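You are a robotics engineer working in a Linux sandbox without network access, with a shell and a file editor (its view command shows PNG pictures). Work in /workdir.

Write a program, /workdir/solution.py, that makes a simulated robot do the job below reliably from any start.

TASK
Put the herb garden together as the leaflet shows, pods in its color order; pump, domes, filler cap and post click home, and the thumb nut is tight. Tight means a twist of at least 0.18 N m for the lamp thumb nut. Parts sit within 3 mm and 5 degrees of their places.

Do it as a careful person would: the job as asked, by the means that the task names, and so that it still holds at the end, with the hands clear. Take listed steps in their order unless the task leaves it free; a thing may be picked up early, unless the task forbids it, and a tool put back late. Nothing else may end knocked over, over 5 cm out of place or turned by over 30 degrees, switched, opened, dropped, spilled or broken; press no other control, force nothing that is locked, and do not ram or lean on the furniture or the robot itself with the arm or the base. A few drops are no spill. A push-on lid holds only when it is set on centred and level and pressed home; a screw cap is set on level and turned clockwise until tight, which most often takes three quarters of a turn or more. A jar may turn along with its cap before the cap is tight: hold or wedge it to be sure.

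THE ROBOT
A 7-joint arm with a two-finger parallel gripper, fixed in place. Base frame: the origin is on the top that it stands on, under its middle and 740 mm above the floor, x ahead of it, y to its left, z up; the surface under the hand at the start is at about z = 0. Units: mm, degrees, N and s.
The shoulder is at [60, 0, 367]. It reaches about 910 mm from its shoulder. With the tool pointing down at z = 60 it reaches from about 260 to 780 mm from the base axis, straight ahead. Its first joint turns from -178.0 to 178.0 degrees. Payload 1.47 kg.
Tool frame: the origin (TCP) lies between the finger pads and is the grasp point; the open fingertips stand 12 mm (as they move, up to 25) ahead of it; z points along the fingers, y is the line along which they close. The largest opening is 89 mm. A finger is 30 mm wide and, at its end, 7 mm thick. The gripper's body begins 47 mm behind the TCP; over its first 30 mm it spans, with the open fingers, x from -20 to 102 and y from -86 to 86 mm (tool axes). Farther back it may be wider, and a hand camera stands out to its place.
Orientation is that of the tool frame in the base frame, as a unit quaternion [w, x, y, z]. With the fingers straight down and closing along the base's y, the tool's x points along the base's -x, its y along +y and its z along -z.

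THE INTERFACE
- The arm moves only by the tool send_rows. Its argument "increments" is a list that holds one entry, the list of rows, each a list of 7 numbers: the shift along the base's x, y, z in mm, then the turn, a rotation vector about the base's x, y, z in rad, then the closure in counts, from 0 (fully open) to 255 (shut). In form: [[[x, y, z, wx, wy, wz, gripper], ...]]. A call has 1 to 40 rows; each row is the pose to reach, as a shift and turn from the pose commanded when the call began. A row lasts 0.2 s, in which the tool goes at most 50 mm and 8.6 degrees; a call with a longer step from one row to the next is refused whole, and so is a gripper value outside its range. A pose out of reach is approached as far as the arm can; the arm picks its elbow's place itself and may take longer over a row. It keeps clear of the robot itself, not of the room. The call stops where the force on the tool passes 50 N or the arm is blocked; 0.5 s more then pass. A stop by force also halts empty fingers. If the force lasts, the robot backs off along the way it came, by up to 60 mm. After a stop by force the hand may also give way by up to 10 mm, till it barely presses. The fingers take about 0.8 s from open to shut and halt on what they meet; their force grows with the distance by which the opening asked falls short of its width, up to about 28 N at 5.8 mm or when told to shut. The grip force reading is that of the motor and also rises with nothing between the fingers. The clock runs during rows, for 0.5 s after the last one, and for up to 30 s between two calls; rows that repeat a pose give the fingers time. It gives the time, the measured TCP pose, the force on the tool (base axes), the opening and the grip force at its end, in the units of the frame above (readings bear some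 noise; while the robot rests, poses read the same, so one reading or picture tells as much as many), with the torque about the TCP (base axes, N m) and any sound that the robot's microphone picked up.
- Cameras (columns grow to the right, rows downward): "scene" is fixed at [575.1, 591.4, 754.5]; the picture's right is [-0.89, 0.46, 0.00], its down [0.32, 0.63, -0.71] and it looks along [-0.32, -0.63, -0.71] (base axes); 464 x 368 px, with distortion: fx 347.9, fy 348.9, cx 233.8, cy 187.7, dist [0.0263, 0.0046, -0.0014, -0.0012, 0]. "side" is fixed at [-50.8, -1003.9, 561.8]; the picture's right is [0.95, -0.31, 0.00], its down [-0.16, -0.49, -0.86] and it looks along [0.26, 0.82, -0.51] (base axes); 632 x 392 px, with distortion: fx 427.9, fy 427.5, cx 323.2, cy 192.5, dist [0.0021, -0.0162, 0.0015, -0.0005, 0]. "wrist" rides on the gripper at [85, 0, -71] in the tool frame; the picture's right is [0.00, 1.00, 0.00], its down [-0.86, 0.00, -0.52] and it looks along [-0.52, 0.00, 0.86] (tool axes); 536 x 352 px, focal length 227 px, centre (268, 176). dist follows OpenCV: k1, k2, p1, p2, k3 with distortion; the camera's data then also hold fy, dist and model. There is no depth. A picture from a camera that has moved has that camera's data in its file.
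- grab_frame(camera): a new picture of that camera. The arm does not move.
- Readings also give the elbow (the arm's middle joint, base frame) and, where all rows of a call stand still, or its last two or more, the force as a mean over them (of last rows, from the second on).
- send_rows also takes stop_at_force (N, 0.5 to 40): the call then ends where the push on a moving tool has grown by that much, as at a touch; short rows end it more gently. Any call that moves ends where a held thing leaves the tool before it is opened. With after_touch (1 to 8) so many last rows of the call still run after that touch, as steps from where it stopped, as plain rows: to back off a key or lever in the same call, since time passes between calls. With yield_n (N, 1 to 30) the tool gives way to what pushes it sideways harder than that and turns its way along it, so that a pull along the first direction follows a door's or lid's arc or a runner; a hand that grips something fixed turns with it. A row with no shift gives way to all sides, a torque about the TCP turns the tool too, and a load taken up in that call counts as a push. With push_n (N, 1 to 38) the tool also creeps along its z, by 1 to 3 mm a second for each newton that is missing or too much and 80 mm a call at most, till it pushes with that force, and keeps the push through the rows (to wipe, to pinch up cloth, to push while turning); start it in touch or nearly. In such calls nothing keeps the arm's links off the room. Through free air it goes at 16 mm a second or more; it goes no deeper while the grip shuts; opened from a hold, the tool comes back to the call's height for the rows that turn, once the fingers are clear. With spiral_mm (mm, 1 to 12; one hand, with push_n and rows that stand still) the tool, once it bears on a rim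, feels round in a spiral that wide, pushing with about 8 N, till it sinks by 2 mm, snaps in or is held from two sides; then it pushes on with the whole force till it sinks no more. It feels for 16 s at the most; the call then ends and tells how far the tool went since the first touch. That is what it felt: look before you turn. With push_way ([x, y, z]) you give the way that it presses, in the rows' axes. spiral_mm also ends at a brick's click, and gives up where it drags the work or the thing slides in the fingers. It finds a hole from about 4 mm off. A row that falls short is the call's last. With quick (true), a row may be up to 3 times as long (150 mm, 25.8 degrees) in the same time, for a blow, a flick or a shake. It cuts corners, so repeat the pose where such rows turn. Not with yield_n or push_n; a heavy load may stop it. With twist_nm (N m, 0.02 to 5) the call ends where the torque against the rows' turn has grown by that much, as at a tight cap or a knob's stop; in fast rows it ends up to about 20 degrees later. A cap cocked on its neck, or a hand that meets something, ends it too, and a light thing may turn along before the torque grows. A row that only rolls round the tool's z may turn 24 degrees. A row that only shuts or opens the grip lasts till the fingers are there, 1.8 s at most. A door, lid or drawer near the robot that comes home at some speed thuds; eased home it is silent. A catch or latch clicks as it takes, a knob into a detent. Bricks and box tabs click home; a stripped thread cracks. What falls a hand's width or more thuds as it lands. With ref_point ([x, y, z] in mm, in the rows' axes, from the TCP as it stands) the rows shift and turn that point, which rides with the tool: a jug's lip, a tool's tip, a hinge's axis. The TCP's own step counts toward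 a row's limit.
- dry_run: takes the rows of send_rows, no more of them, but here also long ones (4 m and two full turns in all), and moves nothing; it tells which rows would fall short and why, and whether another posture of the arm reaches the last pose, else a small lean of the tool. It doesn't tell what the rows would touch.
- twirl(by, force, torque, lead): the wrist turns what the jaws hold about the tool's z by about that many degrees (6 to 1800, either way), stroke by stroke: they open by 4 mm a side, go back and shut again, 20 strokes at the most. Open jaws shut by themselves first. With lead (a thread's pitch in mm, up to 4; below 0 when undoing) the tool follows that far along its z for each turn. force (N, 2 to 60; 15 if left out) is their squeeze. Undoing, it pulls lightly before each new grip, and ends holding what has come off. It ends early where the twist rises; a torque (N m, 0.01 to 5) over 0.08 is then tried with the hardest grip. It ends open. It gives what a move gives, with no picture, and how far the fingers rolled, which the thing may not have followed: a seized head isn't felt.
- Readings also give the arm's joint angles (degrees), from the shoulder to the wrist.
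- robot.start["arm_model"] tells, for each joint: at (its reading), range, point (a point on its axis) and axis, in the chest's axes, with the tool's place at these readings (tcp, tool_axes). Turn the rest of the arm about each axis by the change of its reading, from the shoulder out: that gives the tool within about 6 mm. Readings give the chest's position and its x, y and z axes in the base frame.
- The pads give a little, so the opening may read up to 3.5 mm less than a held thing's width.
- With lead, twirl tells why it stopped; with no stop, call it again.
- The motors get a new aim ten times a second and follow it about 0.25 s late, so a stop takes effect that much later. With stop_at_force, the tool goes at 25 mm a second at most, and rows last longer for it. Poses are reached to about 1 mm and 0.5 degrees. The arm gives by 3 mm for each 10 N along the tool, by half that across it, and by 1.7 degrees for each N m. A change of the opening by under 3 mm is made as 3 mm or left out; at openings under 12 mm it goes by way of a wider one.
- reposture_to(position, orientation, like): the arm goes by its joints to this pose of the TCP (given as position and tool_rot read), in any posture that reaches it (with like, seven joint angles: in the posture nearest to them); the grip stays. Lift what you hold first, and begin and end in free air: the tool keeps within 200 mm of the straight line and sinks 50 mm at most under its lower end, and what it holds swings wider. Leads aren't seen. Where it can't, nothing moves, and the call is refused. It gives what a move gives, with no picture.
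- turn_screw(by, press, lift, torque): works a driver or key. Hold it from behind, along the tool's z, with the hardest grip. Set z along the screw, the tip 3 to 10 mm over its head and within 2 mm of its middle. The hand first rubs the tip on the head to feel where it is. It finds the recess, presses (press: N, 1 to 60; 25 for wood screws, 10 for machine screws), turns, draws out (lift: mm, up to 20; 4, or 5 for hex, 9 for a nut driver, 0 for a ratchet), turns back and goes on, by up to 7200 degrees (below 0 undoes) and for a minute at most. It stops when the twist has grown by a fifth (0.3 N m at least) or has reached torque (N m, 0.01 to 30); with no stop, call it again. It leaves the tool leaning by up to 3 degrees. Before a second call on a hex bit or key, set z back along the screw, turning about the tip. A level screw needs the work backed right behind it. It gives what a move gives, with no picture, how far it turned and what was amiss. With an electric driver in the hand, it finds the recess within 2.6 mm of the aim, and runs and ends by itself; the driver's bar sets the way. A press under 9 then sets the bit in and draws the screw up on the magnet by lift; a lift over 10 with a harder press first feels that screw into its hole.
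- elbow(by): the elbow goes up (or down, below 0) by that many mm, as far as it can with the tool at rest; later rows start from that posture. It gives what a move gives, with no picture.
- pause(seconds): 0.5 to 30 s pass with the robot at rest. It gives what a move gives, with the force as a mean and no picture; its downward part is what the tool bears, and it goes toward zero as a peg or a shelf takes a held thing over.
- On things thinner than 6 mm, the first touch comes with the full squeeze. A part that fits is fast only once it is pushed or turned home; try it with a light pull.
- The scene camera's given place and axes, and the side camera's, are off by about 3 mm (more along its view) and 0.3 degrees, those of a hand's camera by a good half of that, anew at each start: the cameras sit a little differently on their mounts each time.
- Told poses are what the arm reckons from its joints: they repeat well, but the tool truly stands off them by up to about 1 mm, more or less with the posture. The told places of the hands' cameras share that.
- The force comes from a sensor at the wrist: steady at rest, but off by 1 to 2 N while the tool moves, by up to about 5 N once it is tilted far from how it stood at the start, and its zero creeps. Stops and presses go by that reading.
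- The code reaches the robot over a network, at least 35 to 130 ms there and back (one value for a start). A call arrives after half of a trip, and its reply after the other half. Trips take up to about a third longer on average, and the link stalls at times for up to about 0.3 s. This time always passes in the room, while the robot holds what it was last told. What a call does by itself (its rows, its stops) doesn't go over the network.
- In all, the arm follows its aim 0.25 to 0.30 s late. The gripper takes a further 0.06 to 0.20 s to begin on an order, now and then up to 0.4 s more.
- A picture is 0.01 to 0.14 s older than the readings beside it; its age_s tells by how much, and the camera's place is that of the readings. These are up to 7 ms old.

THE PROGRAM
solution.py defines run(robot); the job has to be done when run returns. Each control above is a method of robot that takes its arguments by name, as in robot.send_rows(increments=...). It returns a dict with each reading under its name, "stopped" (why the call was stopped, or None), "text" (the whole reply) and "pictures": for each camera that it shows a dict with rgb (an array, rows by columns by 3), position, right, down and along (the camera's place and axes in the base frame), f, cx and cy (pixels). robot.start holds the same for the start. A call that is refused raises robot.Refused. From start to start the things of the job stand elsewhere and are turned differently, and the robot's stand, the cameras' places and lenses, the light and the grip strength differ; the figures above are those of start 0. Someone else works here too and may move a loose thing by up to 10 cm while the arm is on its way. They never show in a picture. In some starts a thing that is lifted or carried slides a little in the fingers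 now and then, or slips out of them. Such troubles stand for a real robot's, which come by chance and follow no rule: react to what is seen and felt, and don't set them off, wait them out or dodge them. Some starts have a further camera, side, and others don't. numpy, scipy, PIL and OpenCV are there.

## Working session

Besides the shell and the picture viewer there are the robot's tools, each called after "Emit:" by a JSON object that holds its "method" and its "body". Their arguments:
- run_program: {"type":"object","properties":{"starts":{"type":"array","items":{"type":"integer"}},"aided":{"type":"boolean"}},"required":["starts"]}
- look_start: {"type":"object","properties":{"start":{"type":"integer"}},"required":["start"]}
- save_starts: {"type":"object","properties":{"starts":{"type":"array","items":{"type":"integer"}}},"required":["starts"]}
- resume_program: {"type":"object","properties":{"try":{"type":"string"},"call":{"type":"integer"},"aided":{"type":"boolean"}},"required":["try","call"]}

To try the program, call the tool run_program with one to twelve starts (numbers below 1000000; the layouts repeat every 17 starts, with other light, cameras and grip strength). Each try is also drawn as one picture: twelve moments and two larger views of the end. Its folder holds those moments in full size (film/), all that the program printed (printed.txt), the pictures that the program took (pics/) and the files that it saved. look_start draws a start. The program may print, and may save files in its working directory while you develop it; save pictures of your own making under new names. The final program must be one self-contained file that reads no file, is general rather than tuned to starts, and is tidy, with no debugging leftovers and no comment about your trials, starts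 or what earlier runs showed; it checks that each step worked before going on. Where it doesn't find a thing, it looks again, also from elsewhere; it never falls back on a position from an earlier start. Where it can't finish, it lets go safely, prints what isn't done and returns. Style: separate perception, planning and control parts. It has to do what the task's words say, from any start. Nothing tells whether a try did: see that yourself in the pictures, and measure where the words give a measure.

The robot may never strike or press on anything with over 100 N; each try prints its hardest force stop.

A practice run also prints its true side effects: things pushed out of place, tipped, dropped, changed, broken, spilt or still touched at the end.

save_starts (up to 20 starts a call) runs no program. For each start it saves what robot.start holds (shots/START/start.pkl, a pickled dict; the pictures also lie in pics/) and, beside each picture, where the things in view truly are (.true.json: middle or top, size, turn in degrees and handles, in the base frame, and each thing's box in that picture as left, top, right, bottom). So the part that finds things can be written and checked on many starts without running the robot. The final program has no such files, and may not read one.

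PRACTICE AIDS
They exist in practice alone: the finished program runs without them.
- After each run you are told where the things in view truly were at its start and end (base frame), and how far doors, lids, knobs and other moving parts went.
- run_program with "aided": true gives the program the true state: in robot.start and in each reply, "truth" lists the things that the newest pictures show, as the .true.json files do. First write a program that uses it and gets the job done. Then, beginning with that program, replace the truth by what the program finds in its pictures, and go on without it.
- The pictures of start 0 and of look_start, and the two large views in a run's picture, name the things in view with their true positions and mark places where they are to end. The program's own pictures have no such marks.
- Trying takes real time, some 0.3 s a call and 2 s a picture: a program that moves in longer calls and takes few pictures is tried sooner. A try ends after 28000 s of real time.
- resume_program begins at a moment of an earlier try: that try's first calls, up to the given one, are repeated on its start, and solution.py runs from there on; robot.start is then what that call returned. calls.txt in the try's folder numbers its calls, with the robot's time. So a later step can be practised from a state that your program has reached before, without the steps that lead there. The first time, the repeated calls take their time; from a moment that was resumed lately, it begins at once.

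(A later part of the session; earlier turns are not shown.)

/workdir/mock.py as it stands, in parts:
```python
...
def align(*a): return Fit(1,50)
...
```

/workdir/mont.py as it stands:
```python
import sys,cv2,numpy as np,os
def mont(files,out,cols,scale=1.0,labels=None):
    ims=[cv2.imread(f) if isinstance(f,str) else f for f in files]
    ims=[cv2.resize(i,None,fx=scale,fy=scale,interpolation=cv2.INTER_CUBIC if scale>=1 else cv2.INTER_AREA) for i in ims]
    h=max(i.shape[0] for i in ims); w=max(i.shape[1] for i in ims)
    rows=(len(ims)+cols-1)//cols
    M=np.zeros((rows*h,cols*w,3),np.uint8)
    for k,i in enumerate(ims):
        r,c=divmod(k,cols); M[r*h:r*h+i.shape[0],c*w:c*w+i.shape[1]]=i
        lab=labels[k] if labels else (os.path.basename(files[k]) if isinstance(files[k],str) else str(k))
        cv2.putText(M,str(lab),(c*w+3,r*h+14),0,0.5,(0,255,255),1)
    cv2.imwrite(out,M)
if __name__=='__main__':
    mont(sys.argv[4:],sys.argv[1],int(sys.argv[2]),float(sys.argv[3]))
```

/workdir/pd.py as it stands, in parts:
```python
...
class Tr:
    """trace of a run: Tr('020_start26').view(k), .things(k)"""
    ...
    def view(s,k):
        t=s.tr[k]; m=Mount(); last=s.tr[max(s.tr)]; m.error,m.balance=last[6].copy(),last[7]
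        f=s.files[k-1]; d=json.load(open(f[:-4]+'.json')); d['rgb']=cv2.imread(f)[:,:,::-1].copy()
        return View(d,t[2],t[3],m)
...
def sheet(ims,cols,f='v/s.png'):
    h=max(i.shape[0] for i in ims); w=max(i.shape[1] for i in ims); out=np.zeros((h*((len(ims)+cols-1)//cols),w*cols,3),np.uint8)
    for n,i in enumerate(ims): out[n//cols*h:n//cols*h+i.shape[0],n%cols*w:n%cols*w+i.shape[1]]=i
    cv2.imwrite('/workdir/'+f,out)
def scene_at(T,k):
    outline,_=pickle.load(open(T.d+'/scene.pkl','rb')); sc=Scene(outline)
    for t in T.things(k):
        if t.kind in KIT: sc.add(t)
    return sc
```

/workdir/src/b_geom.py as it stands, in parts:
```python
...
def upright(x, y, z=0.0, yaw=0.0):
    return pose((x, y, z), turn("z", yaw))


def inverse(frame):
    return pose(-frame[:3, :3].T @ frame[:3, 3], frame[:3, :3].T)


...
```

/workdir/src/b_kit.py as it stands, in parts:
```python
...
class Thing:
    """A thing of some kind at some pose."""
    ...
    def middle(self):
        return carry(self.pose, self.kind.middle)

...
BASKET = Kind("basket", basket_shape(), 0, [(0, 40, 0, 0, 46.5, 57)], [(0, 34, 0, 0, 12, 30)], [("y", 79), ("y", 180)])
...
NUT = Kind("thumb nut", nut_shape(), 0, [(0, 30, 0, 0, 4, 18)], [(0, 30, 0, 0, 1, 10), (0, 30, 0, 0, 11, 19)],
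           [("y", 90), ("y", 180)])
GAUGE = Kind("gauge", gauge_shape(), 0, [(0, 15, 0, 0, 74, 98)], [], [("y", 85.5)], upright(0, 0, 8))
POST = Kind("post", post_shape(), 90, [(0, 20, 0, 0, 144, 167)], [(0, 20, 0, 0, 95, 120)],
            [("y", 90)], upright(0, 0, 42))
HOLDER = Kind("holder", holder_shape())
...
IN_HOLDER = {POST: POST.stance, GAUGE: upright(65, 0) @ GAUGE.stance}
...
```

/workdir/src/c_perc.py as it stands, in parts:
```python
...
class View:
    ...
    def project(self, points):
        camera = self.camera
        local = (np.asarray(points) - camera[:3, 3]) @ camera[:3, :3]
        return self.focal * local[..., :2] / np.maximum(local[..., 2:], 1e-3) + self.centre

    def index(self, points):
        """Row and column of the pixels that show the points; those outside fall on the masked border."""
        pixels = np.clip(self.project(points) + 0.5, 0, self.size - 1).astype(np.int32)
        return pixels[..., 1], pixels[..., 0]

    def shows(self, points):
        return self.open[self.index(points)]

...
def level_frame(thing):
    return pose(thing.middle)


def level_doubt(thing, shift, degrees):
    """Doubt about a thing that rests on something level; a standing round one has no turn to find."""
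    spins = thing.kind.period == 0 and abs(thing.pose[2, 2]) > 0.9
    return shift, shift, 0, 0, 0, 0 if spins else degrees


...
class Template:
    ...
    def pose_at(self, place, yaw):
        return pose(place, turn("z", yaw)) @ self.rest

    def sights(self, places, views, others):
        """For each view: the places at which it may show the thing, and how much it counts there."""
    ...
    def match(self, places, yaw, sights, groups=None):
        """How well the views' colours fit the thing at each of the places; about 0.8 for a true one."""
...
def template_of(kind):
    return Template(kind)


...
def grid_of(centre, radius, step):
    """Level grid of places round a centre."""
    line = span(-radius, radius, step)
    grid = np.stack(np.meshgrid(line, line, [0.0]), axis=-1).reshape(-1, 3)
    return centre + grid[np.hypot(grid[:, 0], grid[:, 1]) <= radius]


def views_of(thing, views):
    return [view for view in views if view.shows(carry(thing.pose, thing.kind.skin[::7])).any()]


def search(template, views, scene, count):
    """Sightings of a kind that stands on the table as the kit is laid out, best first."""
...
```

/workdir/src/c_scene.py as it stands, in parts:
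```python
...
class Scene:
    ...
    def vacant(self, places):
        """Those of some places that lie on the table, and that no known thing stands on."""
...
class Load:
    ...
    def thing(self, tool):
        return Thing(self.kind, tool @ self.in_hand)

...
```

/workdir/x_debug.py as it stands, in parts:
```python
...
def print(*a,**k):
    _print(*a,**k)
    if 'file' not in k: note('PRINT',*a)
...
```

```bash
cd /workdir && cat pd.py; cat t108.py | head -40
```

```text
"""dev helpers for the real perception"""
import json,glob,os,time,sys
for f in [os.path.basename(f)[:-3] for f in sorted(glob.glob('/workdir/src/*.py'))]: exec(compile(open(f'/workdir/src/{f}.py').read(),f'/workdir/src/{f}.py','exec'))
from mont import mont
np.set_printoptions(precision=1,suppress=True,linewidth=170)
CAMERA0=pose([85,0,-71],np.array([[0,1,0],[-.8562,0,-.5167],[-.5167,0,.8562]]).T)
def load(f,mount,opening=88.8):
    d=json.load(open(f[:-4]+'.json')); d['rgb']=cv2.imread(f)[:,:,::-1].copy()
    T=pose(d['position'],Rotation.from_matrix(np.c_[d['right'],d['down'],d['along']]).as_matrix())
    v=View(d,T@inverse(CAMERA0),opening,mount); v.file=f; return v
def V(run,n,mount,opening=88.8): return load(glob.glob(f'/workdir/runs/{run:03d}_*/pics/{n:03d}_wrist.png')[0],mount,opening)
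def survey(n,mount):
    d0=glob.glob(f'/workdir/runs/00[78]_start{n}')[0]; d=(glob.glob(f'/workdir/runs/018_start{n}')+[d0])[0]
    mount.balance_on_wood([{'rgb':cv2.imread(f)[:,:,::-1]} for f in sorted(glob.glob(d+'/pics/*wrist.png'))[1:]])
    return [load(f,mount) for f in sorted(glob.glob(d+'/pics/*wrist.png'))[1:]],json.load(open(d0+'/truth.json'))
def draw(view,things,others=(),size=None,scale=1.0):
    im=(view.rgb[:,:,::-1]*255).astype(np.uint8); E=[Edges(view,t,[*things,*others]) for t in things]
    px=np.vstack([e.pixels for e in E]+[np.zeros((0,2))]); x0=y0=0
    w=nearest_marks(E,0.6)[1] if len(px) else []
    if size and len(px):
        x0,y0=np.maximum(px.min(0)-8,0).astype(int); x1,y1=(px.max(0)+8).astype(int); im=im[y0:y1,x0:x1]; scale=size/max(im.shape[:2])
    elif size: return np.zeros((10,10,3),np.uint8)
    im=cv2.resize(im,None,fx=scale,fy=scale,interpolation=cv2.INTER_CUBIC)
    for p,k in zip(px,w): cv2.circle(im,tuple(np.round(((p-(x0,y0)+.5)*scale-.5)*16).astype(int)),18,(0,255,0) if k>.4 else (0,0,255),-1,cv2.LINE_AA,4)
    return im
NAMES={'tank':TANK,'deck':DECK,'lamp':LAMP,'pump':PUMP,'basket':BASKET,'dome':DOME,'gauge':GAUGE,'basil':PODS['green'],'chive':PODS['purple'],'dill':PODS['yellow'],'thyme':PODS['red']}
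def truth_of(T,kind): return [t for t in T if any(k in t['name'] and v is kind for k,v in NAMES.items())]
def ortho(views,z=0,res=3.0,lim=1000):
    line=np.arange(-lim,lim,res); X,Y=np.meshgrid(line,line[::-1]); P=np.stack([X,Y,0*X+z],-1)
    best=np.full(X.shape,1e9); out=np.zeros(X.shape+(3,),np.uint8)
    for v in views:
        i=v.index(P); d=np.where(v.open[i]&((P-v.eye)@v.camera[:3,2]>0),np.linalg.norm(P-v.eye,axis=-1),1e9); m=d<best
        out[m]=(v.rgb[i][...,::-1]*255).astype(np.uint8)[m]; best=np.minimum(best,d)
    return out,lambda p:(int((p[0]+lim)/res),int((lim-p[1])/res))
ST=Thing(STAND,np.eye(4))
def from_truth(T,k):
    t=truth_of(T,k)[0]; return Thing(k,upright(*t['centre'][:2],0,t['yaw'])@pose((-k.middle[0],-k.middle[1],0)))
def calibrated(n):
    m=Mount(); views,T=survey(n,m); th=[from_truth(T,k) for k in (TANK,DECK,LAMP)]
    for t in th: align([t],views,[ST,*th],level_frame(t),level_doubt(t,3,1))
    calibrate(m,th,views,[ST,*th]); return m,views,T,th
def rectify(v,frame,x0,x1,y0,y1,s):
    X,Y=np.meshgrid(np.arange(x0,x1,1/s),np.arange(y1,y0,-1/s)); P=carry(frame,np.stack([X,Y,0*X],-1))
    return (np.clip(v.sample(v.rgb,v.project(P)),0,1)[...,::-1]*255*v.shows(P)[...,None]).astype(np.uint8)
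import pickle
KINDS={k.name:k for k in KIT}
def scene_of(n):
    outline,things=pickle.load(open(f'/workdir/sc/{n%17}.pkl','rb')); sc=Scene(outline)
    for name,p in things: sc.add(Thing(KINDS[name],p))
    return sc
def topmap(sc,extra=(),res=2.6,size=520):
    im=np.full((size,size,3),255,np.uint8); f=lambda p:(int(size/2-(p[1])/res*1.0),int(size*0.62-p[0]/res))
    cv2.polylines(im,[np.array([f(p) for p in sc.outline])],True,(0,120,200))
    for r in (215,720): cv2.circle(im,f((60,0)),int(r/res),(200,200,200))
    for t in [*sc.things,*extra]:
        if t.kind in (TABLE,WALL): continue
        col=(0,0,255) if t in extra else (150,150,150) if t in sc.fixtures else (0,0,0)
        P=carry(t.pose,t.kind.skin)
        for p in P[P[:,2]<400]: cv2.circle(im,f(p),0,col)
        if t.kind.bands: cv2.putText(im,t.kind.name[:3],f(t.middle+(10,-22,0)),0,0.35,(255,0,0))
    return im
ALLK={k.name:k for k in [*KIT,TABLE,STAND,WALL,LEAFLET_PROP]}
class Tr:
    """trace of a run: Tr('020_start26').view(k), .things(k)"""
    def __init__(s,run):
        s.d=glob.glob(f'/workdir/runs/{run}')[0]; s.tr={t[1]:t for t in pickle.load(open(s.d+'/trace.pkl','rb'))}
        s.files=sorted(glob.glob(s.d+'/pics/*_wrist.png'),key=lambda f:int(os.path.basename(f).split('_')[0]))[1:]
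    def view(s,k):
        t=s.tr[k]; m=Mount(); last=s.tr[max(s.tr)]; m.error,m.balance=last[6].copy(),last[7]
        f=s.files[k-1]; d=json.load(open(f[:-4]+'.json')); d['rgb']=cv2.imread(f)[:,:,::-1].copy()
        return View(d,t[2],t[3],m)
    def things(s,k): return [Thing(ALLK[n],p) for n,p in s.tr[min(k,max(s.tr))][4]]
    def held(s,k): t=s.tr[k]; return [Thing(ALLK[t[5][0]],t[2]@t[5][1])] if t[5] else []
    def show(s,k,after=1,scale=1.0):
        v=s.view(k); th=[t for t in s.things(k+after) if t.kind in KIT]+s.held(k)
        im=draw(v,[t for t in th if np.linalg.norm(t.middle-v.eye)<450],th,scale=scale); cv2.putText(im,str(k),(5,20),0,0.7,(0,255,255)); return im
def sheet(ims,cols,f='v/s.png'):
    h=max(i.shape[0] for i in ims); w=max(i.shape[1] for i in ims); out=np.zeros((h*((len(ims)+cols-1)//cols),w*cols,3),np.uint8)
    for n,i in enumerate(ims): out[n//cols*h:n//cols*h+i.shape[0],n%cols*w:n%cols*w+i.shape[1]]=i
    cv2.imwrite('/workdir/'+f,out)
def scene_at(T,k):
    outline,_=pickle.load(open(T.d+'/scene.pkl','rb')); sc=Scene(outline)
    for t in T.things(k):
        if t.kind in KIT: sc.add(t)
    return sc
exec(open('pd.py').read())
import re
rng=np.random.default_rng(int(sys.argv[1]))
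for run in sys.argv[2:]:
  for d in sorted(glob.glob(f'runs/{run}*')):
    if not os.path.exists(d+'/trace.pkl'): continue
    T=Tr(os.path.basename(d)); n=int(re.search(r'survey (\d+) pics',open(d+'/log.txt').read()).group(1))
    old=T.view(1).mount.error.copy(); out=[]
    ks=[k for k in range(1,n+1) if T.tr[k][2][2,3]>300]
    for trial in range(3):
        th=T.things(n+1); bl=[t for t in th if t.kind not in (TABLE,WALL) and (t.kind in LARGE or t.kind is STAND)]
        big=[t for t in th if t.kind in (TANK,DECK,LAMP)]
        m=Mount(); m.balance=T.view(1).mount.balance
        if trial: m.error=old+np.r_[rng.choice([-1,1],3)*(4,4,6),rng.choice([-1,1],3)*0.3]
        views=[T.view(k) for k in ks]
        for v in views: v.mount=m
        for t in big: align([t],views_of(t,views),bl,level_frame(t),level_doubt(t,10,3))
        t0=time.process_time(); calibrate(m,big,views,bl); out.append(m.error.copy()); dt=time.process_time()-t0
    with np.printoptions(precision=2): print(d[5:],len(ks),'old',old,'new-old',out[0]-old,'pert',np.abs(out[1]-out[0])[:3].max().round(2),np.abs(out[2]-out[0])[:3].max().round(2),'%.1fs'%dt,flush=True)
```

```bash
cd /workdir && cat > t115.py <<'E'
exec(open('pd.py').read())
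T=Tr('050_start239'); views=[T.view(k) for k in range(1,26)]; sc=scene_at(T,26)
print(views[0].mount.balance)
for t in sc.things: print(t.kind.name,t.middle, end='; ')
print()
P=np.array([721,-157,90.]); ims=[]
for k,v in enumerate(views):
    if v.shows(P[None])[0]:
        c=v.project(P).astype(int); im=np.pad((v.rgb[...,::-1]*255).astype(np.uint8),((60,60),(60,60),(0,0)))[c[1]:c[1]+120,c[0]:c[0]+120]
        im=cv2.resize(im,None,fx=2.5,fy=2.5,interpolation=cv2.INTER_CUBIC); cv2.putText(im,'%d %d'%(k+1,np.linalg.norm(v.eye-P)),(4,16),0,0.5,(0,255,255)); ims.append(im)
sheet(ims[:12],4)
for g in search(template_of(GAUGE),views,sc,6): print(g.thing.middle,g.match,g.fit.support,g.fit.count)
post=template_of(POST)
for gauge in search(template_of(GAUGE), views, sc, 4)[:2]:
    frames = [gauge.thing.pose @ upright(0, 0, 0, yaw) @ inverse(IN_HOLDER[GAUGE]) for yaw in range(0, 360, 3)]
    places = np.array([frame[:3, 3] for frame in frames])
    matches = post.match(places, 0, post.sights(places, views, sc.blinds))
    frame = frames[matches.argmax()]
    group = [Thing(HOLDER, frame), Thing(POST, frame @ IN_HOLDER[POST]), gauge.thing]
    fit = align(group, views, sc.blinds, gauge.thing.pose, (1, 1, 0, 0, 0, 6))
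    print(gauge.thing.middle,gauge.score,matches.max(),fit.support,frame[:3,3])
E
OMP_NUM_THREADS=1 timeout 500 python3 t115.py; sed -n 118,239p src/b_kit.py
```

```text
[1. 1. 1.]
table [  0.   0. -50.]; stand [  0.  45. 600.]; wall [801.4 358.8 700. ]; leaflet [617.5 220.8 133.8]; leaflet's prop [658.5 262.7 133. ]; rack [ 660.7 -200.1   15. ]; lamp [535.8  96.5  12. ]; deck [256.4 213.7  17.5]; yellow pod [ 805.9 -253.1   32. ]; dome [ 93.5 258.3  18.4]; red pod [780.    3.7  32. ]; dome [153.3 320.   18.4]; dome [231.2 433.7  18.4]; green pod [ 853.7 -186.4   32. ]; dome [104.  400.6  18.4]; purple pod [ 422.1 -194.5   32. ]; filler cap [ 329.6 -278.1   12. ]; pump [ 641.1 -387.5   20. ]; basket [ 605.4 -245.1   28.5]; basket [ 282.3 -138.    28.5]; basket [ 750.8 -435.3   28.5]; tank [412.9  -7.1  43.6]; 
[461.5   9.2  57.3] 0.44620190834027296 0.11431683696921265 774
[445.5 330.3  57.2] 0.42509309503190595 0.118621063377962 457
[-175.6  293.7   57.2] 0.42238099007749536 0.1180103356045272 166
[448.9 324.5  57.2] 0.43289924638150407 0.09914615768181953 441
[456.5 343.5  57.3] 0.43217553175371953 0.08904535350503212 269
[461.9 348.4  57.3] 0.42807858807137456 0.08484937638979181 176
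[461.4   9.2  57.3] 0.5605187453094856 0.21231891312233175 0.08120764993224032 [517.8 -23.3  -0. ]
[-175.6  293.2   57.2] 0.5403913256820225 -0.0029264486715897646 0.08880649879784837 [-116.2  320.2    0. ]
    shape = Shape().painted("sky").cone(23.5, 0, 23.5, 25.5, limb=8).cone(23.5, 25.5, 20, 33.5).cone(20, 33.5, 12, 36.9)
    return shape.fillet(23.5, 37, 11.5).ring(23.6, 0, count=48).ring(23.6, 4.2, count=48)


def cap_shape():
    shape = Shape().painted("blue").cone(10.5, 0, 10.5, 8.6, limb=2).cone(16, 8.6, 16, 21.8, limb=4)
    return shape.cone(16, 21.8, 14.2, 24).ring(10.5, 0, count=20).ring(16, 8.6).ring(16, 21.8).ring(14.2, 24)


def gauge_shape():
    shape = Shape().cone(4, 0, 7, 8).cone(11.1, 60.5, 11.1, 63).painted("white").cone(7, 8, 7, 60.5, limb=10)
    shape.ring(7, 8, count=20).ring(11.1, 61, count=24).ring(11.1, 63, count=16).ring(6.3, 98.5, count=20)
    for z in (72, 81, 90):
        shape.ring(6.3, z, count=10)
    return shape.painted("orange").cone(6.3, 63, 6.3, 98.5, limb=6)


def nut_shape():
    shape = Shape().painted("grey").cone(15, 0, 15, 18.7, limb=4).cone(15, 18.7, 12.1, 22)
    return shape.ring(15, 0).ring(15, 18.7).ring(12.1, 22).ring(4.6, 0, count=16)


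def post_shape():
    shape = Shape().painted("metal").box(20, 20, 0, 166.5).box(14, 14, 167.5, 190.4)
    shape.painted("sky").box(20, 20, 166.5, 167.5).box(14, 14, 190.4, 191.4).cone(3.8, 191.4, 3.8, 203.5, limb=2)
    shape.corners(19.5, 19.5, 0, 167.5, count=12).frame(19.5, 19.5, 167.5).frame(19.5, 19.5, 0, counts=(10, 10))
    return shape.corners(13.5, 13.5, 167.5, 191.6).frame(13.5, 13.5, 191.6, counts=(4, 4)).ring(3, 204, count=12)


def holder_shape():
    shape = Shape().box(120, 60, 0, 38, x=30).box(36, 36, 38, 62)
    shape.frame(120, 60, 38, x=30, counts=(12, 8)).frame(120, 60, 0, x=30, counts=(12, 8))
    return shape.corners(120, 60, 0, 38, x=30).frame(36, 36, 62).corners(36, 36, 38, 62, count=3)


def rack_shape():
    shape = Shape().box(232, 48, 0, 30)
    for x in RACK_PLACES:
        shape.ring(13, 30, x, count=20).bore(13, 30, x)
    return shape.frame(232, 48, 30, counts=(16, 5)).frame(232, 48, 0, counts=(16, 5))


def stand_shape():
    """The robot's own plate, foot, column and pole."""
    shape = Shape().box(280, 350, 58, 100, y=45).cone(130, 0, 130, 22).cone(100, 22, 100, 58)
    return shape.cone(66, 100, 66, 430, x=60).cone(30, 100, 30, 1200, *POLE)


def fingertip(opening):
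    """How far the fingertips stand ahead of the TCP."""
    return float(np.sqrt(55 ** 2 - (opening / 2 - 9) ** 2) - 30)


@functools.lru_cache(maxsize=None)
def gripper_kind(opening):
    """The gripper and its camera in the tool's frame, for an opening in whole mm."""
    shape, tip, inner = Shape(), fingertip(opening), opening / 2
    knuckle = max(inner + 42, 62)
    for s in (-1, 1):
        shape.box(30, 7.5, tip - 16, tip, y=s * (inner + 3.75)).box(30, 10, tip - 40, tip - 16, y=s * (inner + 5))
        shape.box(24, 22, tip - 62, tip - 38, y=s * (inner + 13)).box(20, 36, -66, tip - 55, y=s * (inner + 24))
    shape.box(18, 2 * knuckle, -80, -52).box(48, 104, -77, -47, x=3).box(74, 104, -150, -77)
    shape.box(24, 40, -125, -80, x=-46).box(50, 40, -112, -84, x=55)
    return Kind("gripper", shape.box(36, 42, -105, -60, x=94))


def open_fingers_shape():
    """The edges of the fully open fingers that stand out against the background, in the tool's frame."""
    shape = Shape().box(74, 104, -150, -77)
    for s in (-1, 1):
        shape.line((-14, s * 44.2, -22), (-14, s * 44.2, 6)).line((-11, s * 44.45, 11), (9, s * 44.45, 11))
        shape.line((14, s * 53.65, -26), (14, s * 53.65, -8)).line((14, s * 47.3, 12), (14, s * 51, 12), 5)
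    return shape


RACK_PLACES = (-88.5, -29.5, 29.5, 88.5)
RACK_FLOOR = 5.0
LEAFLET_SIZE = (422.0, 302.0)

TANK = Kind("tank", tank_shape())
DECK = Kind("deck", deck_shape(), 360,
            [(heading, 12, x, FRONT_ROW, 16, 35) for heading in (0, 180) for x in (0, -16, 16)],
            [(heading, 60, 0, FRONT_ROW, 16, 35) for heading in (90, 270)])
LAMP = Kind("lamp", lamp_shape(), 360, [(heading, 32, 0, 0, 4, 24) for heading in (90, 270)],
            [(heading, 48, 0, -59, 3, 16) for heading in (0, 180)])
PUMP = Kind("pump", pump_shape(), 180, [(0, 36, 0, 0, 15, 30), (90, 52, 0, 0, 12, 30)],
            [(0, 36, 0, 0, 4, 24), (90, 52, 0, 0, 4, 24)], [("x", 90), ("y", 90), ("x", 145)])
BASKET = Kind("basket", basket_shape(), 0, [(0, 40, 0, 0, 46.5, 57)], [(0, 34, 0, 0, 12, 30)], [("y", 79), ("y", 180)])
PODS = {colour: Kind(colour + " pod", pod_shape(colour), 0, [(0, 30, 0, 0, 54.5, 64)], [(0, 27, 0, 0, 20, 40)],
                     [("y", 85.4), ("y", 180)]) for colour in POD_COLOURS}
DOME = Kind("dome", dome_shape(), 0, [(0, 47, 0, 0, 6, 24)], [], [("y", 90), ("y", 180)])
CAP = Kind("filler cap", cap_shape(), 0, [(0, 32, 0, 0, 10.5, 22)], [(0, 32, 0, 0, 8.8, 15)],
           [("y", 90), ("y", 57.4), ("y", 180)])
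NUT = Kind("thumb nut", nut_shape(), 0, [(0, 30, 0, 0, 4, 18)], [(0, 30, 0, 0, 1, 10), (0, 30, 0, 0, 11, 19)],
           [("y", 90), ("y", 180)])
GAUGE = Kind("gauge", gauge_shape(), 0, [(0, 15, 0, 0, 74, 98)], [], [("y", 85.5)], upright(0, 0, 8))
POST = Kind("post", post_shape(), 90, [(0, 20, 0, 0, 144, 167)], [(0, 20, 0, 0, 95, 120)],
            [("y", 90)], upright(0, 0, 42))
HOLDER = Kind("holder", holder_shape())
RACK = Kind("rack", rack_shape(), 180)
RACK_HOLE = Kind("hole", Shape().painted("hole").cone(13, 29.5, 13, 30).ring(13, 30), 0)
LEAFLET = Kind("leaflet", Shape().painted("print").box(*LEAFLET_SIZE, -3, 0).frame(*LEAFLET_SIZE, 0, counts=(30, 24)),
               stance=pose((0, 0, 134.5), turn("x", 60)))
LEAFLET_PROP = Kind("leaflet's prop",
                    Shape().box(LEAFLET_SIZE[0], 45, 0, 266, y=97).box(LEAFLET_SIZE[0], 75, 0, 130, y=38))
WALL = Kind("wall", Shape().box(4000, 200, -100, 1500, y=100))
OPEN_FINGERS = Kind("fingers", open_fingers_shape())
STAND = Kind("stand", stand_shape())
TABLE = Kind("table", Shape().box(4000, 4000, -100, 0))

# How many there are of each kind.
KIT = {LEAFLET: 1, TANK: 1, DECK: 1, LAMP: 1, PUMP: 1, BASKET: 4, **{pod: 1 for pod in PODS.values()},
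       DOME: 4, CAP: 1, NUT: 1, GAUGE: 1, POST: 1, RACK: 1, HOLDER: 1}
LARGE, SMALL = (LEAFLET, TANK, DECK, LAMP), (PUMP, BASKET, *PODS.values(), DOME, CAP, NUT)
IN_HOLDER = {POST: POST.stance, GAUGE: upright(65, 0) @ GAUGE.stance}

# The heights of the flat tops on which a part may rest.
FLOORS = {TABLE: (0.0,), TANK: (11.0, 87.3), DECK: (13.0,), LAMP: (16.0,), RACK: (RACK_FLOOR, 30.0), HOLDER: (38.0,)}

# Where the leaflet's fifth panel draws the pods' caps, on the sheet.
LEAFLET_PODS = np.array([(-169.0, 5.0, 0), (-155.3, 0.3, 0), (-141.6, -4.4, 0), (-127.9, -9.1, 0)])
```

View /workdir/v/s.png

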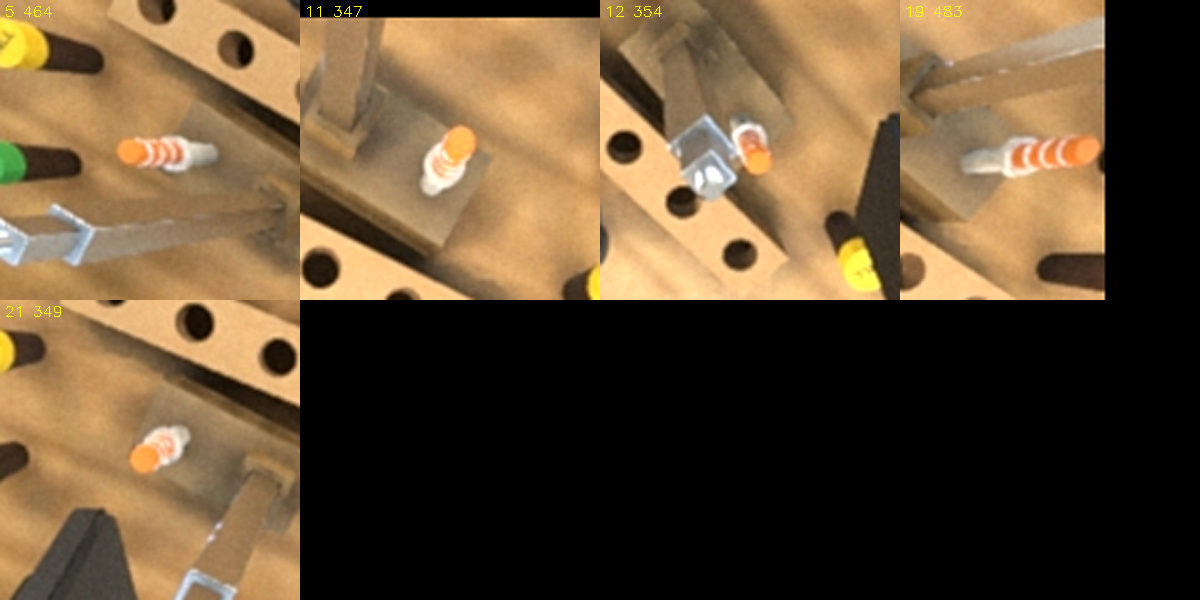

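```bash
cd /workdir && cat > t116.py <<'E'
exec(open('pd.py').read())
T=Tr('050_start239'); views=[T.view(k) for k in range(1,26)]; sc=scene_at(T,26)
np.set_printoptions(precision=2); print(views[0].mount.balance)
def rep(kind,xy):
    t=template_of(kind); places=grid_of(np.array([*xy,0.]),4,1.); s=t.sights(places,views,sc.blinds); m=t.match(places,0,s); i=m.argmax()
    core = t.middle + 0.2 * t.width * np.array([(1, 0, 0), (-1, 0, 0), (0, 1, 0), (0, -1, 0), (0, 0, 0)])
    print(kind.name,'match',m[i],places[i],'vacant',len(sc.vacant(places[i:i+1])),'core',t.match(places,0,t.sights(places,views,[]),[(t.paints,core,1.0)])[i])
    for g in t.groups: print('   ',g[0],len(g[1]),g[2],t.match(places,0,s,[(g[0],g[1],1.0)])[i])
    th=Thing(kind,t.pose_at(places[i],0)); fit=align([th],views_of(th,views),sc.blinds,level_frame(th),level_doubt(th,5,8)); print('   fit',fit.support,fit.count)
    for g in t.groups[:-2]:
      for v in views:
        P=places[i]+g[1]
        if v.shows(P).all(): print('     ',g[0],v.rgb[v.index(P)].mean(0),np.median(cv2.cvtColor(v.rgb[v.index(P)][None],cv2.COLOR_RGB2HSV)[0],axis=0))
rep(GAUGE,(721,-157)); rep(BASKET,(494,-366))
for s in search(template_of(NUT),views,sc,3): print(s.thing.middle,s.match,s.fit.support)
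s=search(template_of(NUT),views,sc,3)[0]; rep(NUT,s.thing.middle[:2])
def level(views):
    px=np.vstack([v.rgb[::4,::4].reshape(-1,3) for v in views]); h,s,val=cv2.cvtColor(px[None],cv2.COLOR_RGB2HSV)[0].T; w=(h>15)&(h<50)&(s>.35)&(val>.2); return np.percentile(val[w],[25,50,75,95])
for d in sorted(glob.glob('runs/04[58]_*')+glob.glob('runs/050_*')):
    T=Tr(os.path.basename(d)); vs=[T.view(k) for k in range(1,10)]; print(d[5:],level(vs),vs[0].mount.balance,open(d+'/log.txt').readline()[18:75])
E
OMP_NUM_THREADS=1 timeout 550 python3 t116.py
```

```text
[1.03 1.   1.04]
gauge match 0.2963464720485476 [ 717. -157.    0.] vacant 1 core 0.613368996884286
    ('orange',) 19 0.55 0.32228140677448625
    ('orange', 'white') 40 0.45 0.2921872926112401
    ('orange',) 50 -0.6 0.018339471773751975
   fit 0.4316717380353422 613
      ('orange',) [1.   0.64 0.29] [29.99  0.71  1.  ]
      ('orange',) [1.   0.73 0.35] [36.4   0.65  1.  ]
      ('orange',) [0.99 0.72 0.36] [35.23  0.65  1.  ]
      ('orange',) [0.98 0.6  0.29] [26.69  0.66  1.  ]
      ('orange',) [0.99 0.65 0.3 ] [30.87  0.7   1.  ]
basket match 0.5648870794947345 [ 496. -368.    0.] vacant 1 core 0.7600661971746769
    ('black',) 30 0.55 0.5104604826113325
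    ('black',) 40 0.45 0.6512578395130143
    ('black',) 50 -0.6 0.012186861409079625
   fit 0.5646203938719836 833
      ('black',) [0.22 0.2  0.17] [31.6   0.21  0.23]
      ('black',) [0.19 0.17 0.15] [33.28  0.16  0.15]
      ('black',) [0.19 0.18 0.16] [51.26  0.16  0.21]
      ('black',) [0.25 0.23 0.18] [45.95  0.22  0.17]
      ('black',) [0.24 0.22 0.2 ] [46.1   0.12  0.3 ]
[ 496.83 -367.28   11.  ] 0.3517303773030777 0.19501984760286323
[457.44  19.09  11.  ] 0.38234556677818343 0.06877871218743527
[ 759.75 -445.04   11.  ] 0.3655640284297499 0.08221325569104693
thumb nut match 0.3308915845725606 [ 500.83 -367.28    0.  ] vacant 1 core 0.4594806283739486
    ('grey',) 30 0.55 0.47934468335128094
    ('grey',) 40 0.45 0.460276586240337
    ('grey',) 50 -0.6 0.23052562506757793
   fit 0.2331629970164809 609
      ('grey',) [0.14 0.14 0.13] [39.45  0.11  0.15]
      ('grey',) [0.13 0.12 0.12] [44.67  0.18  0.11]
      ('grey',) [0.1  0.1  0.09] [79.17  0.1   0.07]
      ('grey',) [0.22 0.2  0.18] [31.4   0.11  0.21]
      ('grey',) [0.26 0.23 0.19] [31.83  0.22  0.2 ]
      ('grey',) [0.08 0.08 0.07] [52.26  0.14  0.09]
045_start216 [0.45 0.55 0.62 0.7 ] [1.03 1.   0.99]  14 pics lack [] ['green pod', 'purple pod', 'yellow pod'
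045_start217 [0.44 0.56 0.67 0.79] [1.02 1.   1.01] g off [-7.  0.  6. -0.  1. -0. -0.]

045_start218 [0.47 0.6  0.67 0.77] [1.03 1.   1.03]  14 pics lack [] ['green pod', 'purple pod', 'yellow pod'
045_start219 [0.44 0.55 0.65 0.75] [1.03 1.   1.  ]  14 pics lack [] ['green pod', 'purple pod', 'yellow pod'
045_start220 [0.42 0.52 0.58 0.68] [0.97 1.   1.05]  14 pics lack [] ['green pod', 'purple pod', 'yellow pod'
045_start221 [0.48 0.59 0.68 0.78] [1.   1.   1.03]  15 pics lack [] ['green pod', 'purple pod', 'yellow pod'
045_start222 [0.45 0.58 0.68 0.76] [1.01 1.   1.  ]  14 pics lack [] ['green pod', 'purple pod', 'yellow pod'
045_start229 [0.47 0.59 0.68 0.77] [1.01 1.   1.04]  14 pics lack [] ['green pod', 'purple pod', 'yellow pod'
048_start223 [0.43 0.56 0.65 0.73] [1.01 1.   1.02]  13 pics lack [] ['green pod', 'purple pod', 'yellow pod'
048_start224 [0.54 0.68 0.77 0.88] [1.04 1.   0.99] g off [-7.  0.  6. -0.  1. -0. -1.]

048_start225 [0.44 0.54 0.62 0.71] [1.   1.   1.02]  15 pics lack [] ['green pod', 'purple pod', 'yellow pod'
048_start226 [0.43 0.55 0.63 0.73] [1.04 1.   0.99]  14 pics lack [] ['green pod', 'purple pod', 'yellow pod'
048_start227 [0.53 0.66 0.75 0.85] [0.98 1.   1.05] g off [ 11.  -0. -10.   0.  -1.  -0.   1.]

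048_start228 [0.47 0.58 0.67 0.78] [0.95 1.   1.03] g off [-6. -0.  6.  0.  1. -0. -1.]

048_start230 [0.46 0.57 0.67 0.77] [1.02 1.   0.96] g off [-8. -0.  7.  0.  1. -0. -1.]

048_start234 [0.45 0.56 0.67 0.78] [1.01 1.   1.03] g off [-6. -0.  6.  0.  1. -0. -1.]

050_start231 [0.44 0.57 0.66 0.76] [1.08 1.   0.98]  14 pics lack [] ['green pod', 'purple pod', 'yellow pod'
050_start232 [0.48 0.61 0.7  0.81] [1.02 1.   1.03]  17 pics lack [] ['green pod', 'purple pod', 'yellow pod'
050_start233 [0.4  0.5  0.57 0.66] [0.98 1.   1.03]  14 pics lack [] ['green pod', 'purple pod', 'yellow pod'
050_start235 [0.52 0.67 0.76 0.87] [1.09 1.   0.98]  17 pics lack [] ['green pod', 'purple pod', 'yellow pod'
050_start236 [0.45 0.57 0.64 0.74] [1.01 1.   1.05] g off [ 7. -0. -7.  0. -1.  0.  1.]

050_start237 [0.49 0.61 0.68 0.79] [1. 1. 1.] g off [-6.  0.  6.  0.  1. -0. -1.]

050_start238 [0.52 0.64 0.73 0.85] [1.02 1.   1.04]  14 pics lack [] ['green pod', 'purple pod', 'yellow pod'
050_start239 [0.66 0.84 0.97 1.  ] [1.03 1.   1.04]  25 pics lack ['basket', 'thumb nut', 'gauge', 'post', 'h
```

Emit:
{"method": "save_starts", "body": {"starts": [1000,1001,1002,1003,1004,1005,1006,1007,1008,1009,1010,1011,1012,1013,1014,1015,1016,1017,1018,1019]}}

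```text
shots/1000: start.pkl, pics/000_scene.true.json, pics/000_wrist.true.json, pics/000_side.true.json
shots/1001: start.pkl, pics/000_scene.true.json, pics/000_wrist.true.json, pics/000_side.true.json
shots/1002: start.pkl, pics/000_scene.true.json, pics/000_wrist.true.json, pics/000_side.true.json
shots/1003: start.pkl, pics/000_scene.true.json, pics/000_wrist.true.json, pics/000_side.true.json
shots/1004: start.pkl, pics/000_scene.true.json, pics/000_wrist.true.json, pics/000_side.true.json
shots/1005: start.pkl, pics/000_scene.true.json, pics/000_wrist.true.json, pics/000_side.true.json
shots/1006: start.pkl, pics/000_scene.true.json, pics/000_wrist.true.json, pics/000_side.true.json
shots/1007: start.pkl, pics/000_scene.true.json, pics/000_wrist.true.json, pics/000_side.true.json
shots/1008: start.pkl, pics/000_scene.true.json, pics/000_wrist.true.json, pics/000_side.true.json
shots/1009: start.pkl, pics/000_scene.true.json, pics/000_wrist.true.json, pics/000_side.true.json
shots/1010: start.pkl, pics/000_scene.true.json, pics/000_wrist.true.json, pics/000_side.true.json
shots/1011: start.pkl, pics/000_scene.true.json, pics/000_wrist.true.json, pics/000_side.true.json
shots/1012: start.pkl, pics/000_scene.true.json, pics/000_wrist.true.json, pics/000_side.true.json
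shots/1013: start.pkl, pics/000_scene.true.json, pics/000_wrist.true.json, pics/000_side.true.json
shots/1014: start.pkl, pics/000_scene.true.json, pics/000_wrist.true.json, pics/000_side.true.json
shots/1015: start.pkl, pics/000_scene.true.json, pics/000_wrist.true.json, pics/000_side.true.json
shots/1016: start.pkl, pics/000_scene.true.json, pics/000_wrist.true.json, pics/000_side.true.json
shots/1017: start.pkl, pics/000_scene.true.json, pics/000_wrist.true.json, pics/000_side.true.json
shots/1018: start.pkl, pics/000_scene.true.json, pics/000_wrist.true.json, pics/000_side.true.json
shots/1019: start.pkl, pics/000_scene.true.json, pics/000_wrist.true.json, pics/000_side.true.json
```

Emit:
{"method": "save_starts", "body": {"starts": [1020,1021,1022,1023,1024,1025,1026,1027,1028,1029,1030,1031,1032,1033,1034,1035,1036,1037,1038,1039]}}

```text
shots/1020: start.pkl, pics/000_scene.true.json, pics/000_wrist.true.json, pics/000_side.true.json
shots/1021: start.pkl, pics/000_scene.true.json, pics/000_wrist.true.json, pics/000_side.true.json
shots/1022: start.pkl, pics/000_scene.true.json, pics/000_wrist.true.json, pics/000_side.true.json
shots/1023: start.pkl, pics/000_scene.true.json, pics/000_wrist.true.json, pics/000_side.true.json
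shots/1024: start.pkl, pics/000_scene.true.json, pics/000_wrist.true.json, pics/000_side.true.json
shots/1025: start.pkl, pics/000_scene.true.json, pics/000_wrist.true.json, pics/000_side.true.json
shots/1026: start.pkl, pics/000_scene.true.json, pics/000_wrist.true.json, pics/000_side.true.json
shots/1027: start.pkl, pics/000_scene.true.json, pics/000_wrist.true.json, pics/000_side.true.json
shots/1028: start.pkl, pics/000_scene.true.json, pics/000_wrist.true.json, pics/000_side.true.json
shots/1029: start.pkl, pics/000_scene.true.json, pics/000_wrist.true.json, pics/000_side.true.json
shots/1030: start.pkl, pics/000_scene.true.json, pics/000_wrist.true.json, pics/000_side.true.json
shots/1031: start.pkl, pics/000_scene.true.json, pics/000_wrist.true.json, pics/000_side.true.json
shots/1032: start.pkl, pics/000_scene.true.json, pics/000_wrist.true.json, pics/000_side.true.json
shots/1033: start.pkl, pics/000_scene.true.json, pics/000_wrist.true.json, pics/000_side.true.json
shots/1034: start.pkl, pics/000_scene.true.json, pics/000_wrist.true.json, pics/000_side.true.json
shots/1035: start.pkl, pics/000_scene.true.json, pics/000_wrist.true.json, pics/000_side.true.json
shots/1036: start.pkl, pics/000_scene.true.json, pics/000_wrist.true.json, pics/000_side.true.json
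shots/1037: start.pkl, pics/000_scene.true.json, pics/000_wrist.true.json, pics/000_side.true.json
shots/1038: start.pkl, pics/000_scene.true.json, pics/000_wrist.true.json, pics/000_side.true.json
shots/1039: start.pkl, pics/000_scene.true.json, pics/000_wrist.true.json, pics/000_side.true.json
```

Emit:
{"method": "save_starts", "body": {"starts": [1040,1041,1042,1043,1044,1045,1046,1047,1048,1049,1050,1051,1052,1053,1054,1055,1056,1057,1058,1059]}}

```text
shots/1040: start.pkl, pics/000_scene.true.json, pics/000_wrist.true.json, pics/000_side.true.json
shots/1041: start.pkl, pics/000_scene.true.json, pics/000_wrist.true.json, pics/000_side.true.json
shots/1042: start.pkl, pics/000_scene.true.json, pics/000_wrist.true.json, pics/000_side.true.json
shots/1043: start.pkl, pics/000_scene.true.json, pics/000_wrist.true.json, pics/000_side.true.json
shots/1044: start.pkl, pics/000_scene.true.json, pics/000_wrist.true.json, pics/000_side.true.json
shots/1045: start.pkl, pics/000_scene.true.json, pics/000_wrist.true.json, pics/000_side.true.json
shots/1046: start.pkl, pics/000_scene.true.json, pics/000_wrist.true.json, pics/000_side.true.json
shots/1047: start.pkl, pics/000_scene.true.json, pics/000_wrist.true.json, pics/000_side.true.json
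shots/1048: start.pkl, pics/000_scene.true.json, pics/000_wrist.true.json, pics/000_side.true.json
shots/1049: start.pkl, pics/000_scene.true.json, pics/000_wrist.true.json, pics/000_side.true.json
shots/1050: start.pkl, pics/000_scene.true.json, pics/000_wrist.true.json, pics/000_side.true.json
shots/1051: start.pkl, pics/000_scene.true.json, pics/000_wrist.true.json, pics/000_side.true.json
shots/1052: start.pkl, pics/000_scene.true.json, pics/000_wrist.true.json, pics/000_side.true.json
shots/1053: start.pkl, pics/000_scene.true.json, pics/000_wrist.true.json, pics/000_side.true.json
shots/1054: start.pkl, pics/000_scene.true.json, pics/000_wrist.true.json, pics/000_side.true.json
shots/1055: start.pkl, pics/000_scene.true.json, pics/000_wrist.true.json, pics/000_side.true.json
shots/1056: start.pkl, pics/000_scene.true.json, pics/000_wrist.true.json, pics/000_side.true.json
shots/1057: start.pkl, pics/000_scene.true.json, pics/000_wrist.true.json, pics/000_side.true.json
shots/1058: start.pkl, pics/000_scene.true.json, pics/000_wrist.true.json, pics/000_side.true.json
shots/1059: start.pkl, pics/000_scene.true.json, pics/000_wrist.true.json, pics/000_side.true.json
```

```bash
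cd /workdir && cat > t117.py <<'E'
import glob,cv2,numpy as np,os,re
def lev(fs):
    px=np.vstack([cv2.imread(f)[::4,::4,::-1].reshape(-1,3) for f in fs]).astype(np.float32)/255
    h,s,v=cv2.cvtColor(px[None],cv2.COLOR_RGB2HSV)[0].T; w=(h>15)&(h<50)&(s>.35)&(v>.2)
    return np.median(px[w,1]),(px[w,0]>.98).mean(),np.median(px[w]/px[w,1:2],axis=0)
R={}
for d in glob.glob('shots/*')+sorted(glob.glob('runs/*_start*')):
    n=int(re.search(r'(\d+)$',d).group(1)); f=d+'/pics/000_wrist.png'
    if n in R or not os.path.exists(f): continue
    R[n]=lev([f])
o=sorted(R,key=lambda n:R[n][0]); print(len(o)); print(' '.join('%d:%.2f'%(n,R[n][0]) for n in o))
print('clip',[(n,round(R[n][1],2)) for n in o if R[n][1]>0.02])
print('r',[(n,round(float(R[n][2][0]),2)) for n in sorted(R,key=lambda n:R[n][2][0])][::len(R)//12]); print('b',[(n,round(float(R[n][2][2]),2)) for n in sorted(R,key=lambda n:R[n][2][2])][::len(R)//12])
S={}
for d in sorted(glob.glob('runs/*_start*')):
    n=int(re.search(r'(\d+)$',d).group(1)); fs=sorted(glob.glob(d+'/pics/*_wrist.png'))[1:10]
    if len(fs)==9 and os.path.exists(d+'/trace.pkl') and int(d[5:8])>=20: S[n]=(lev(fs),d[5:8])
print(' '.join('%s_%d:%.2f/%.2f'%(S[n][1],n,S[n][0][0],R[n][0]) for n in sorted(S,key=lambda n:S[n][0][0])))
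ims=[]
for n in o[:4]+o[-8:]:
    f=(glob.glob(f'shots/{n}/pics/000_wrist.png')+glob.glob(f'runs/*_start{n}/pics/000_wrist.png'))[0]; im=cv2.resize(cv2.imread(f),(322,211)); cv2.putText(im,str(n),(5,20),0,.7,(0,0,255),2); ims.append(im)
cv2.imwrite('v/s.png',np.vstack([np.hstack(ims[i:i+4]) for i in (0,4,8)]))
E
OMP_NUM_THREADS=1 timeout 550 python3 t117.py
```

```text
194
76:0.28 1059:0.30 46:0.31 62:0.31 15:0.33 220:0.33 1047:0.33 1007:0.33 32:0.33 1053:0.34 43:0.34 201:0.34 1057:0.34 1025:0.34 36:0.34 40:0.34 52:0.34 55:0.34 215:0.34 6:0.35 83:0.35 1056:0.35 1026:0.35 22:0.35 54:0.35 1012:0.36 4:0.36 1022:0.36 1033:0.36 25:0.36 33:0.36 1015:0.37 10:0.37 44:0.37 47:0.37 212:0.37 225:0.37 1016:0.37 1018:0.37 1011:0.37 28:0.37 53:0.37 216:0.37 237:0.38 1039:0.38 1019:0.38 1013:0.38 72:0.38 82:0.38 88:0.38 206:0.38 227:0.38 1041:0.38 1036:0.38 19:0.38 81:0.38 96:0.38 221:0.38 12:0.39 1017:0.39 61:0.39 1050:0.39 1044:0.39 1024:0.40 50:0.40 130:0.40 232:0.40 1027:0.40 1003:0.40 30:0.40 58:0.40 85:0.40 204:0.40 210:0.40 234:0.40 1051:0.40 23:0.40 51:0.40 70:0.40 219:0.40 8:0.41 13:0.41 45:0.41 65:0.41 73:0.41 200:0.41 1006:0.41 21:0.41 68:0.41 94:0.41 207:0.41 1031:0.42 16:0.42 41:0.42 57:0.42 78:0.42 223:0.42 228:0.42 233:0.42 236:0.42 18:0.42 1058:0.42 1035:0.42 1045:0.42 80:0.42 1048:0.43 2:0.43 1023:0.43 209:0.43 214:0.43 1030:0.43 9:0.43 35:0.43 92:0.43 90:0.43 202:0.43 238:0.43 3:0.44 1052:0.44 31:0.44 66:0.44 1002:0.44 1001:0.44 0:0.44 1043:0.44 1054:0.45 17:0.45 37:0.45 26:0.45 67:0.45 84:0.45 74:0.45 1049:0.45 208:0.45 1038:0.46 34:0.46 75:0.46 1008:0.46 27:0.46 49:0.46 1029:0.47 1028:0.47 218:0.47 229:0.47 14:0.47 1010:0.47 20:0.47 24:0.47 105:0.47 211:0.47 226:0.47 1040:0.47 1055:0.47 59:0.47 71:0.47 79:0.47 39:0.48 56:0.48 203:0.48 1020:0.48 213:0.48 63:0.49 69:0.49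 113:0.49 48:0.49 1046:0.50 1000:0.50 1032:0.50 1014:0.50 60:0.50 205:0.51 222:0.51 1009:0.51 1037:0.51 1021:0.51 7:0.51 239:0.51 1004:0.52 1:0.52 1034:0.53 1005:0.53 217:0.53 64:0.53 5:0.54 230:0.54 89:0.54 1042:0.55 77:0.55 86:0.55 231:0.55 11:0.56 29:0.56 224:0.59 235:0.59
clip []
r [(57, 1.15), (84, 1.22), (17, 1.24), (1022, 1.25), (64, 1.26), (1018, 1.27), (13, 1.28), (238, 1.29), (74, 1.29), (1007, 1.3), (73, 1.31), (210, 1.33), (1051, 1.38)]
b [(1003, 0.46), (76, 0.61), (40, 0.61), (34, 0.62), (13, 0.62), (4, 0.63), (212, 0.63), (77, 0.64), (1049, 0.64), (73, 0.64), (213, 0.65), (205, 0.66), (1006, 0.68)]
039_76:0.36/0.28 026_43:0.38/0.34 034_55:0.38/0.34 050_233:0.38/0.42 022_36:0.39/0.34 040_90:0.39/0.43 045_220:0.40/0.33 043_96:0.40/0.38 039_81:0.40/0.38 040_113:0.40/0.49 030_44:0.41/0.37 030_47:0.41/0.37 039_74:0.41/0.45 042_207:0.41/0.41 034_59:0.41/0.47 034_60:0.41/0.50 026_40:0.42/0.34 045_216:0.42/0.37 048_225:0.42/0.37 048_226:0.42/0.47 021_32:0.42/0.33 049_41:0.42/0.42 034_56:0.42/0.48 035_64:0.42/0.53 021_26:0.42/0.45 022_37:0.42/0.45 038_92:0.42/0.43 039_94:0.42/0.41 042_202:0.42/0.43 045_219:0.42/0.40 034_62:0.43/0.31 043_80:0.43/0.42 040_83:0.43/0.35 040_88:0.43/0.38 030_46:0.43/0.31 047_217:0.43/0.53 048_223:0.43/0.42 048_234:0.43/0.40 050_231:0.43/0.55 034_58:0.44/0.40 030_50:0.44/0.40 037_67:0.44/0.45 047_212:0.44/0.37 049_230:0.44/0.54 050_236:0.44/0.42 038_70:0.44/0.40 038_85:0.44/0.40 041_82:0.44/0.38 049_204:0.44/0.40 042_205:0.44/0.51 030_48:0.45/0.49 030_49:0.45/0.46 037_61:0.45/0.39 037_66:0.45/0.44 037_77:0.45/0.55 040_105:0.45/0.47 045_222:0.45/0.51 048_228:0.45/0.42 049_30:0.45/0.40 026_35:0.45/0.43 026_39:0.45/0.48 038_69:0.45/0.49 042_200:0.45/0.41 042_206:0.45/0.38 030_51:0.45/0.40 034_52:0.45/0.34 049_54:0.45/0.35 038_79:0.45/0.47 045_221:0.45/0.38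 045_229:0.45/0.47 030_45:0.46/0.41 037_63:0.46/0.49 039_73:0.46/0.41 041_86:0.46/0.55 042_201:0.46/0.34 046_218:0.46/0.47 034_53:0.46/0.37 037_68:0.46/0.41 040_130:0.47/0.40 034_57:0.47/0.42 037_75:0.47/0.46 037_72:0.47/0.38 039_78:0.47/0.42 050_232:0.47/0.40 050_237:0.47/0.38 047_203:0.48/0.48 038_84:0.49/0.45 038_89:0.49/0.54 035_65:0.49/0.41 050_238:0.49/0.43 038_71:0.50/0.47 048_227:0.51/0.38 050_235:0.51/0.59 048_224:0.52/0.59 026_34:0.55/0.46 050_239:0.64/0.51
```

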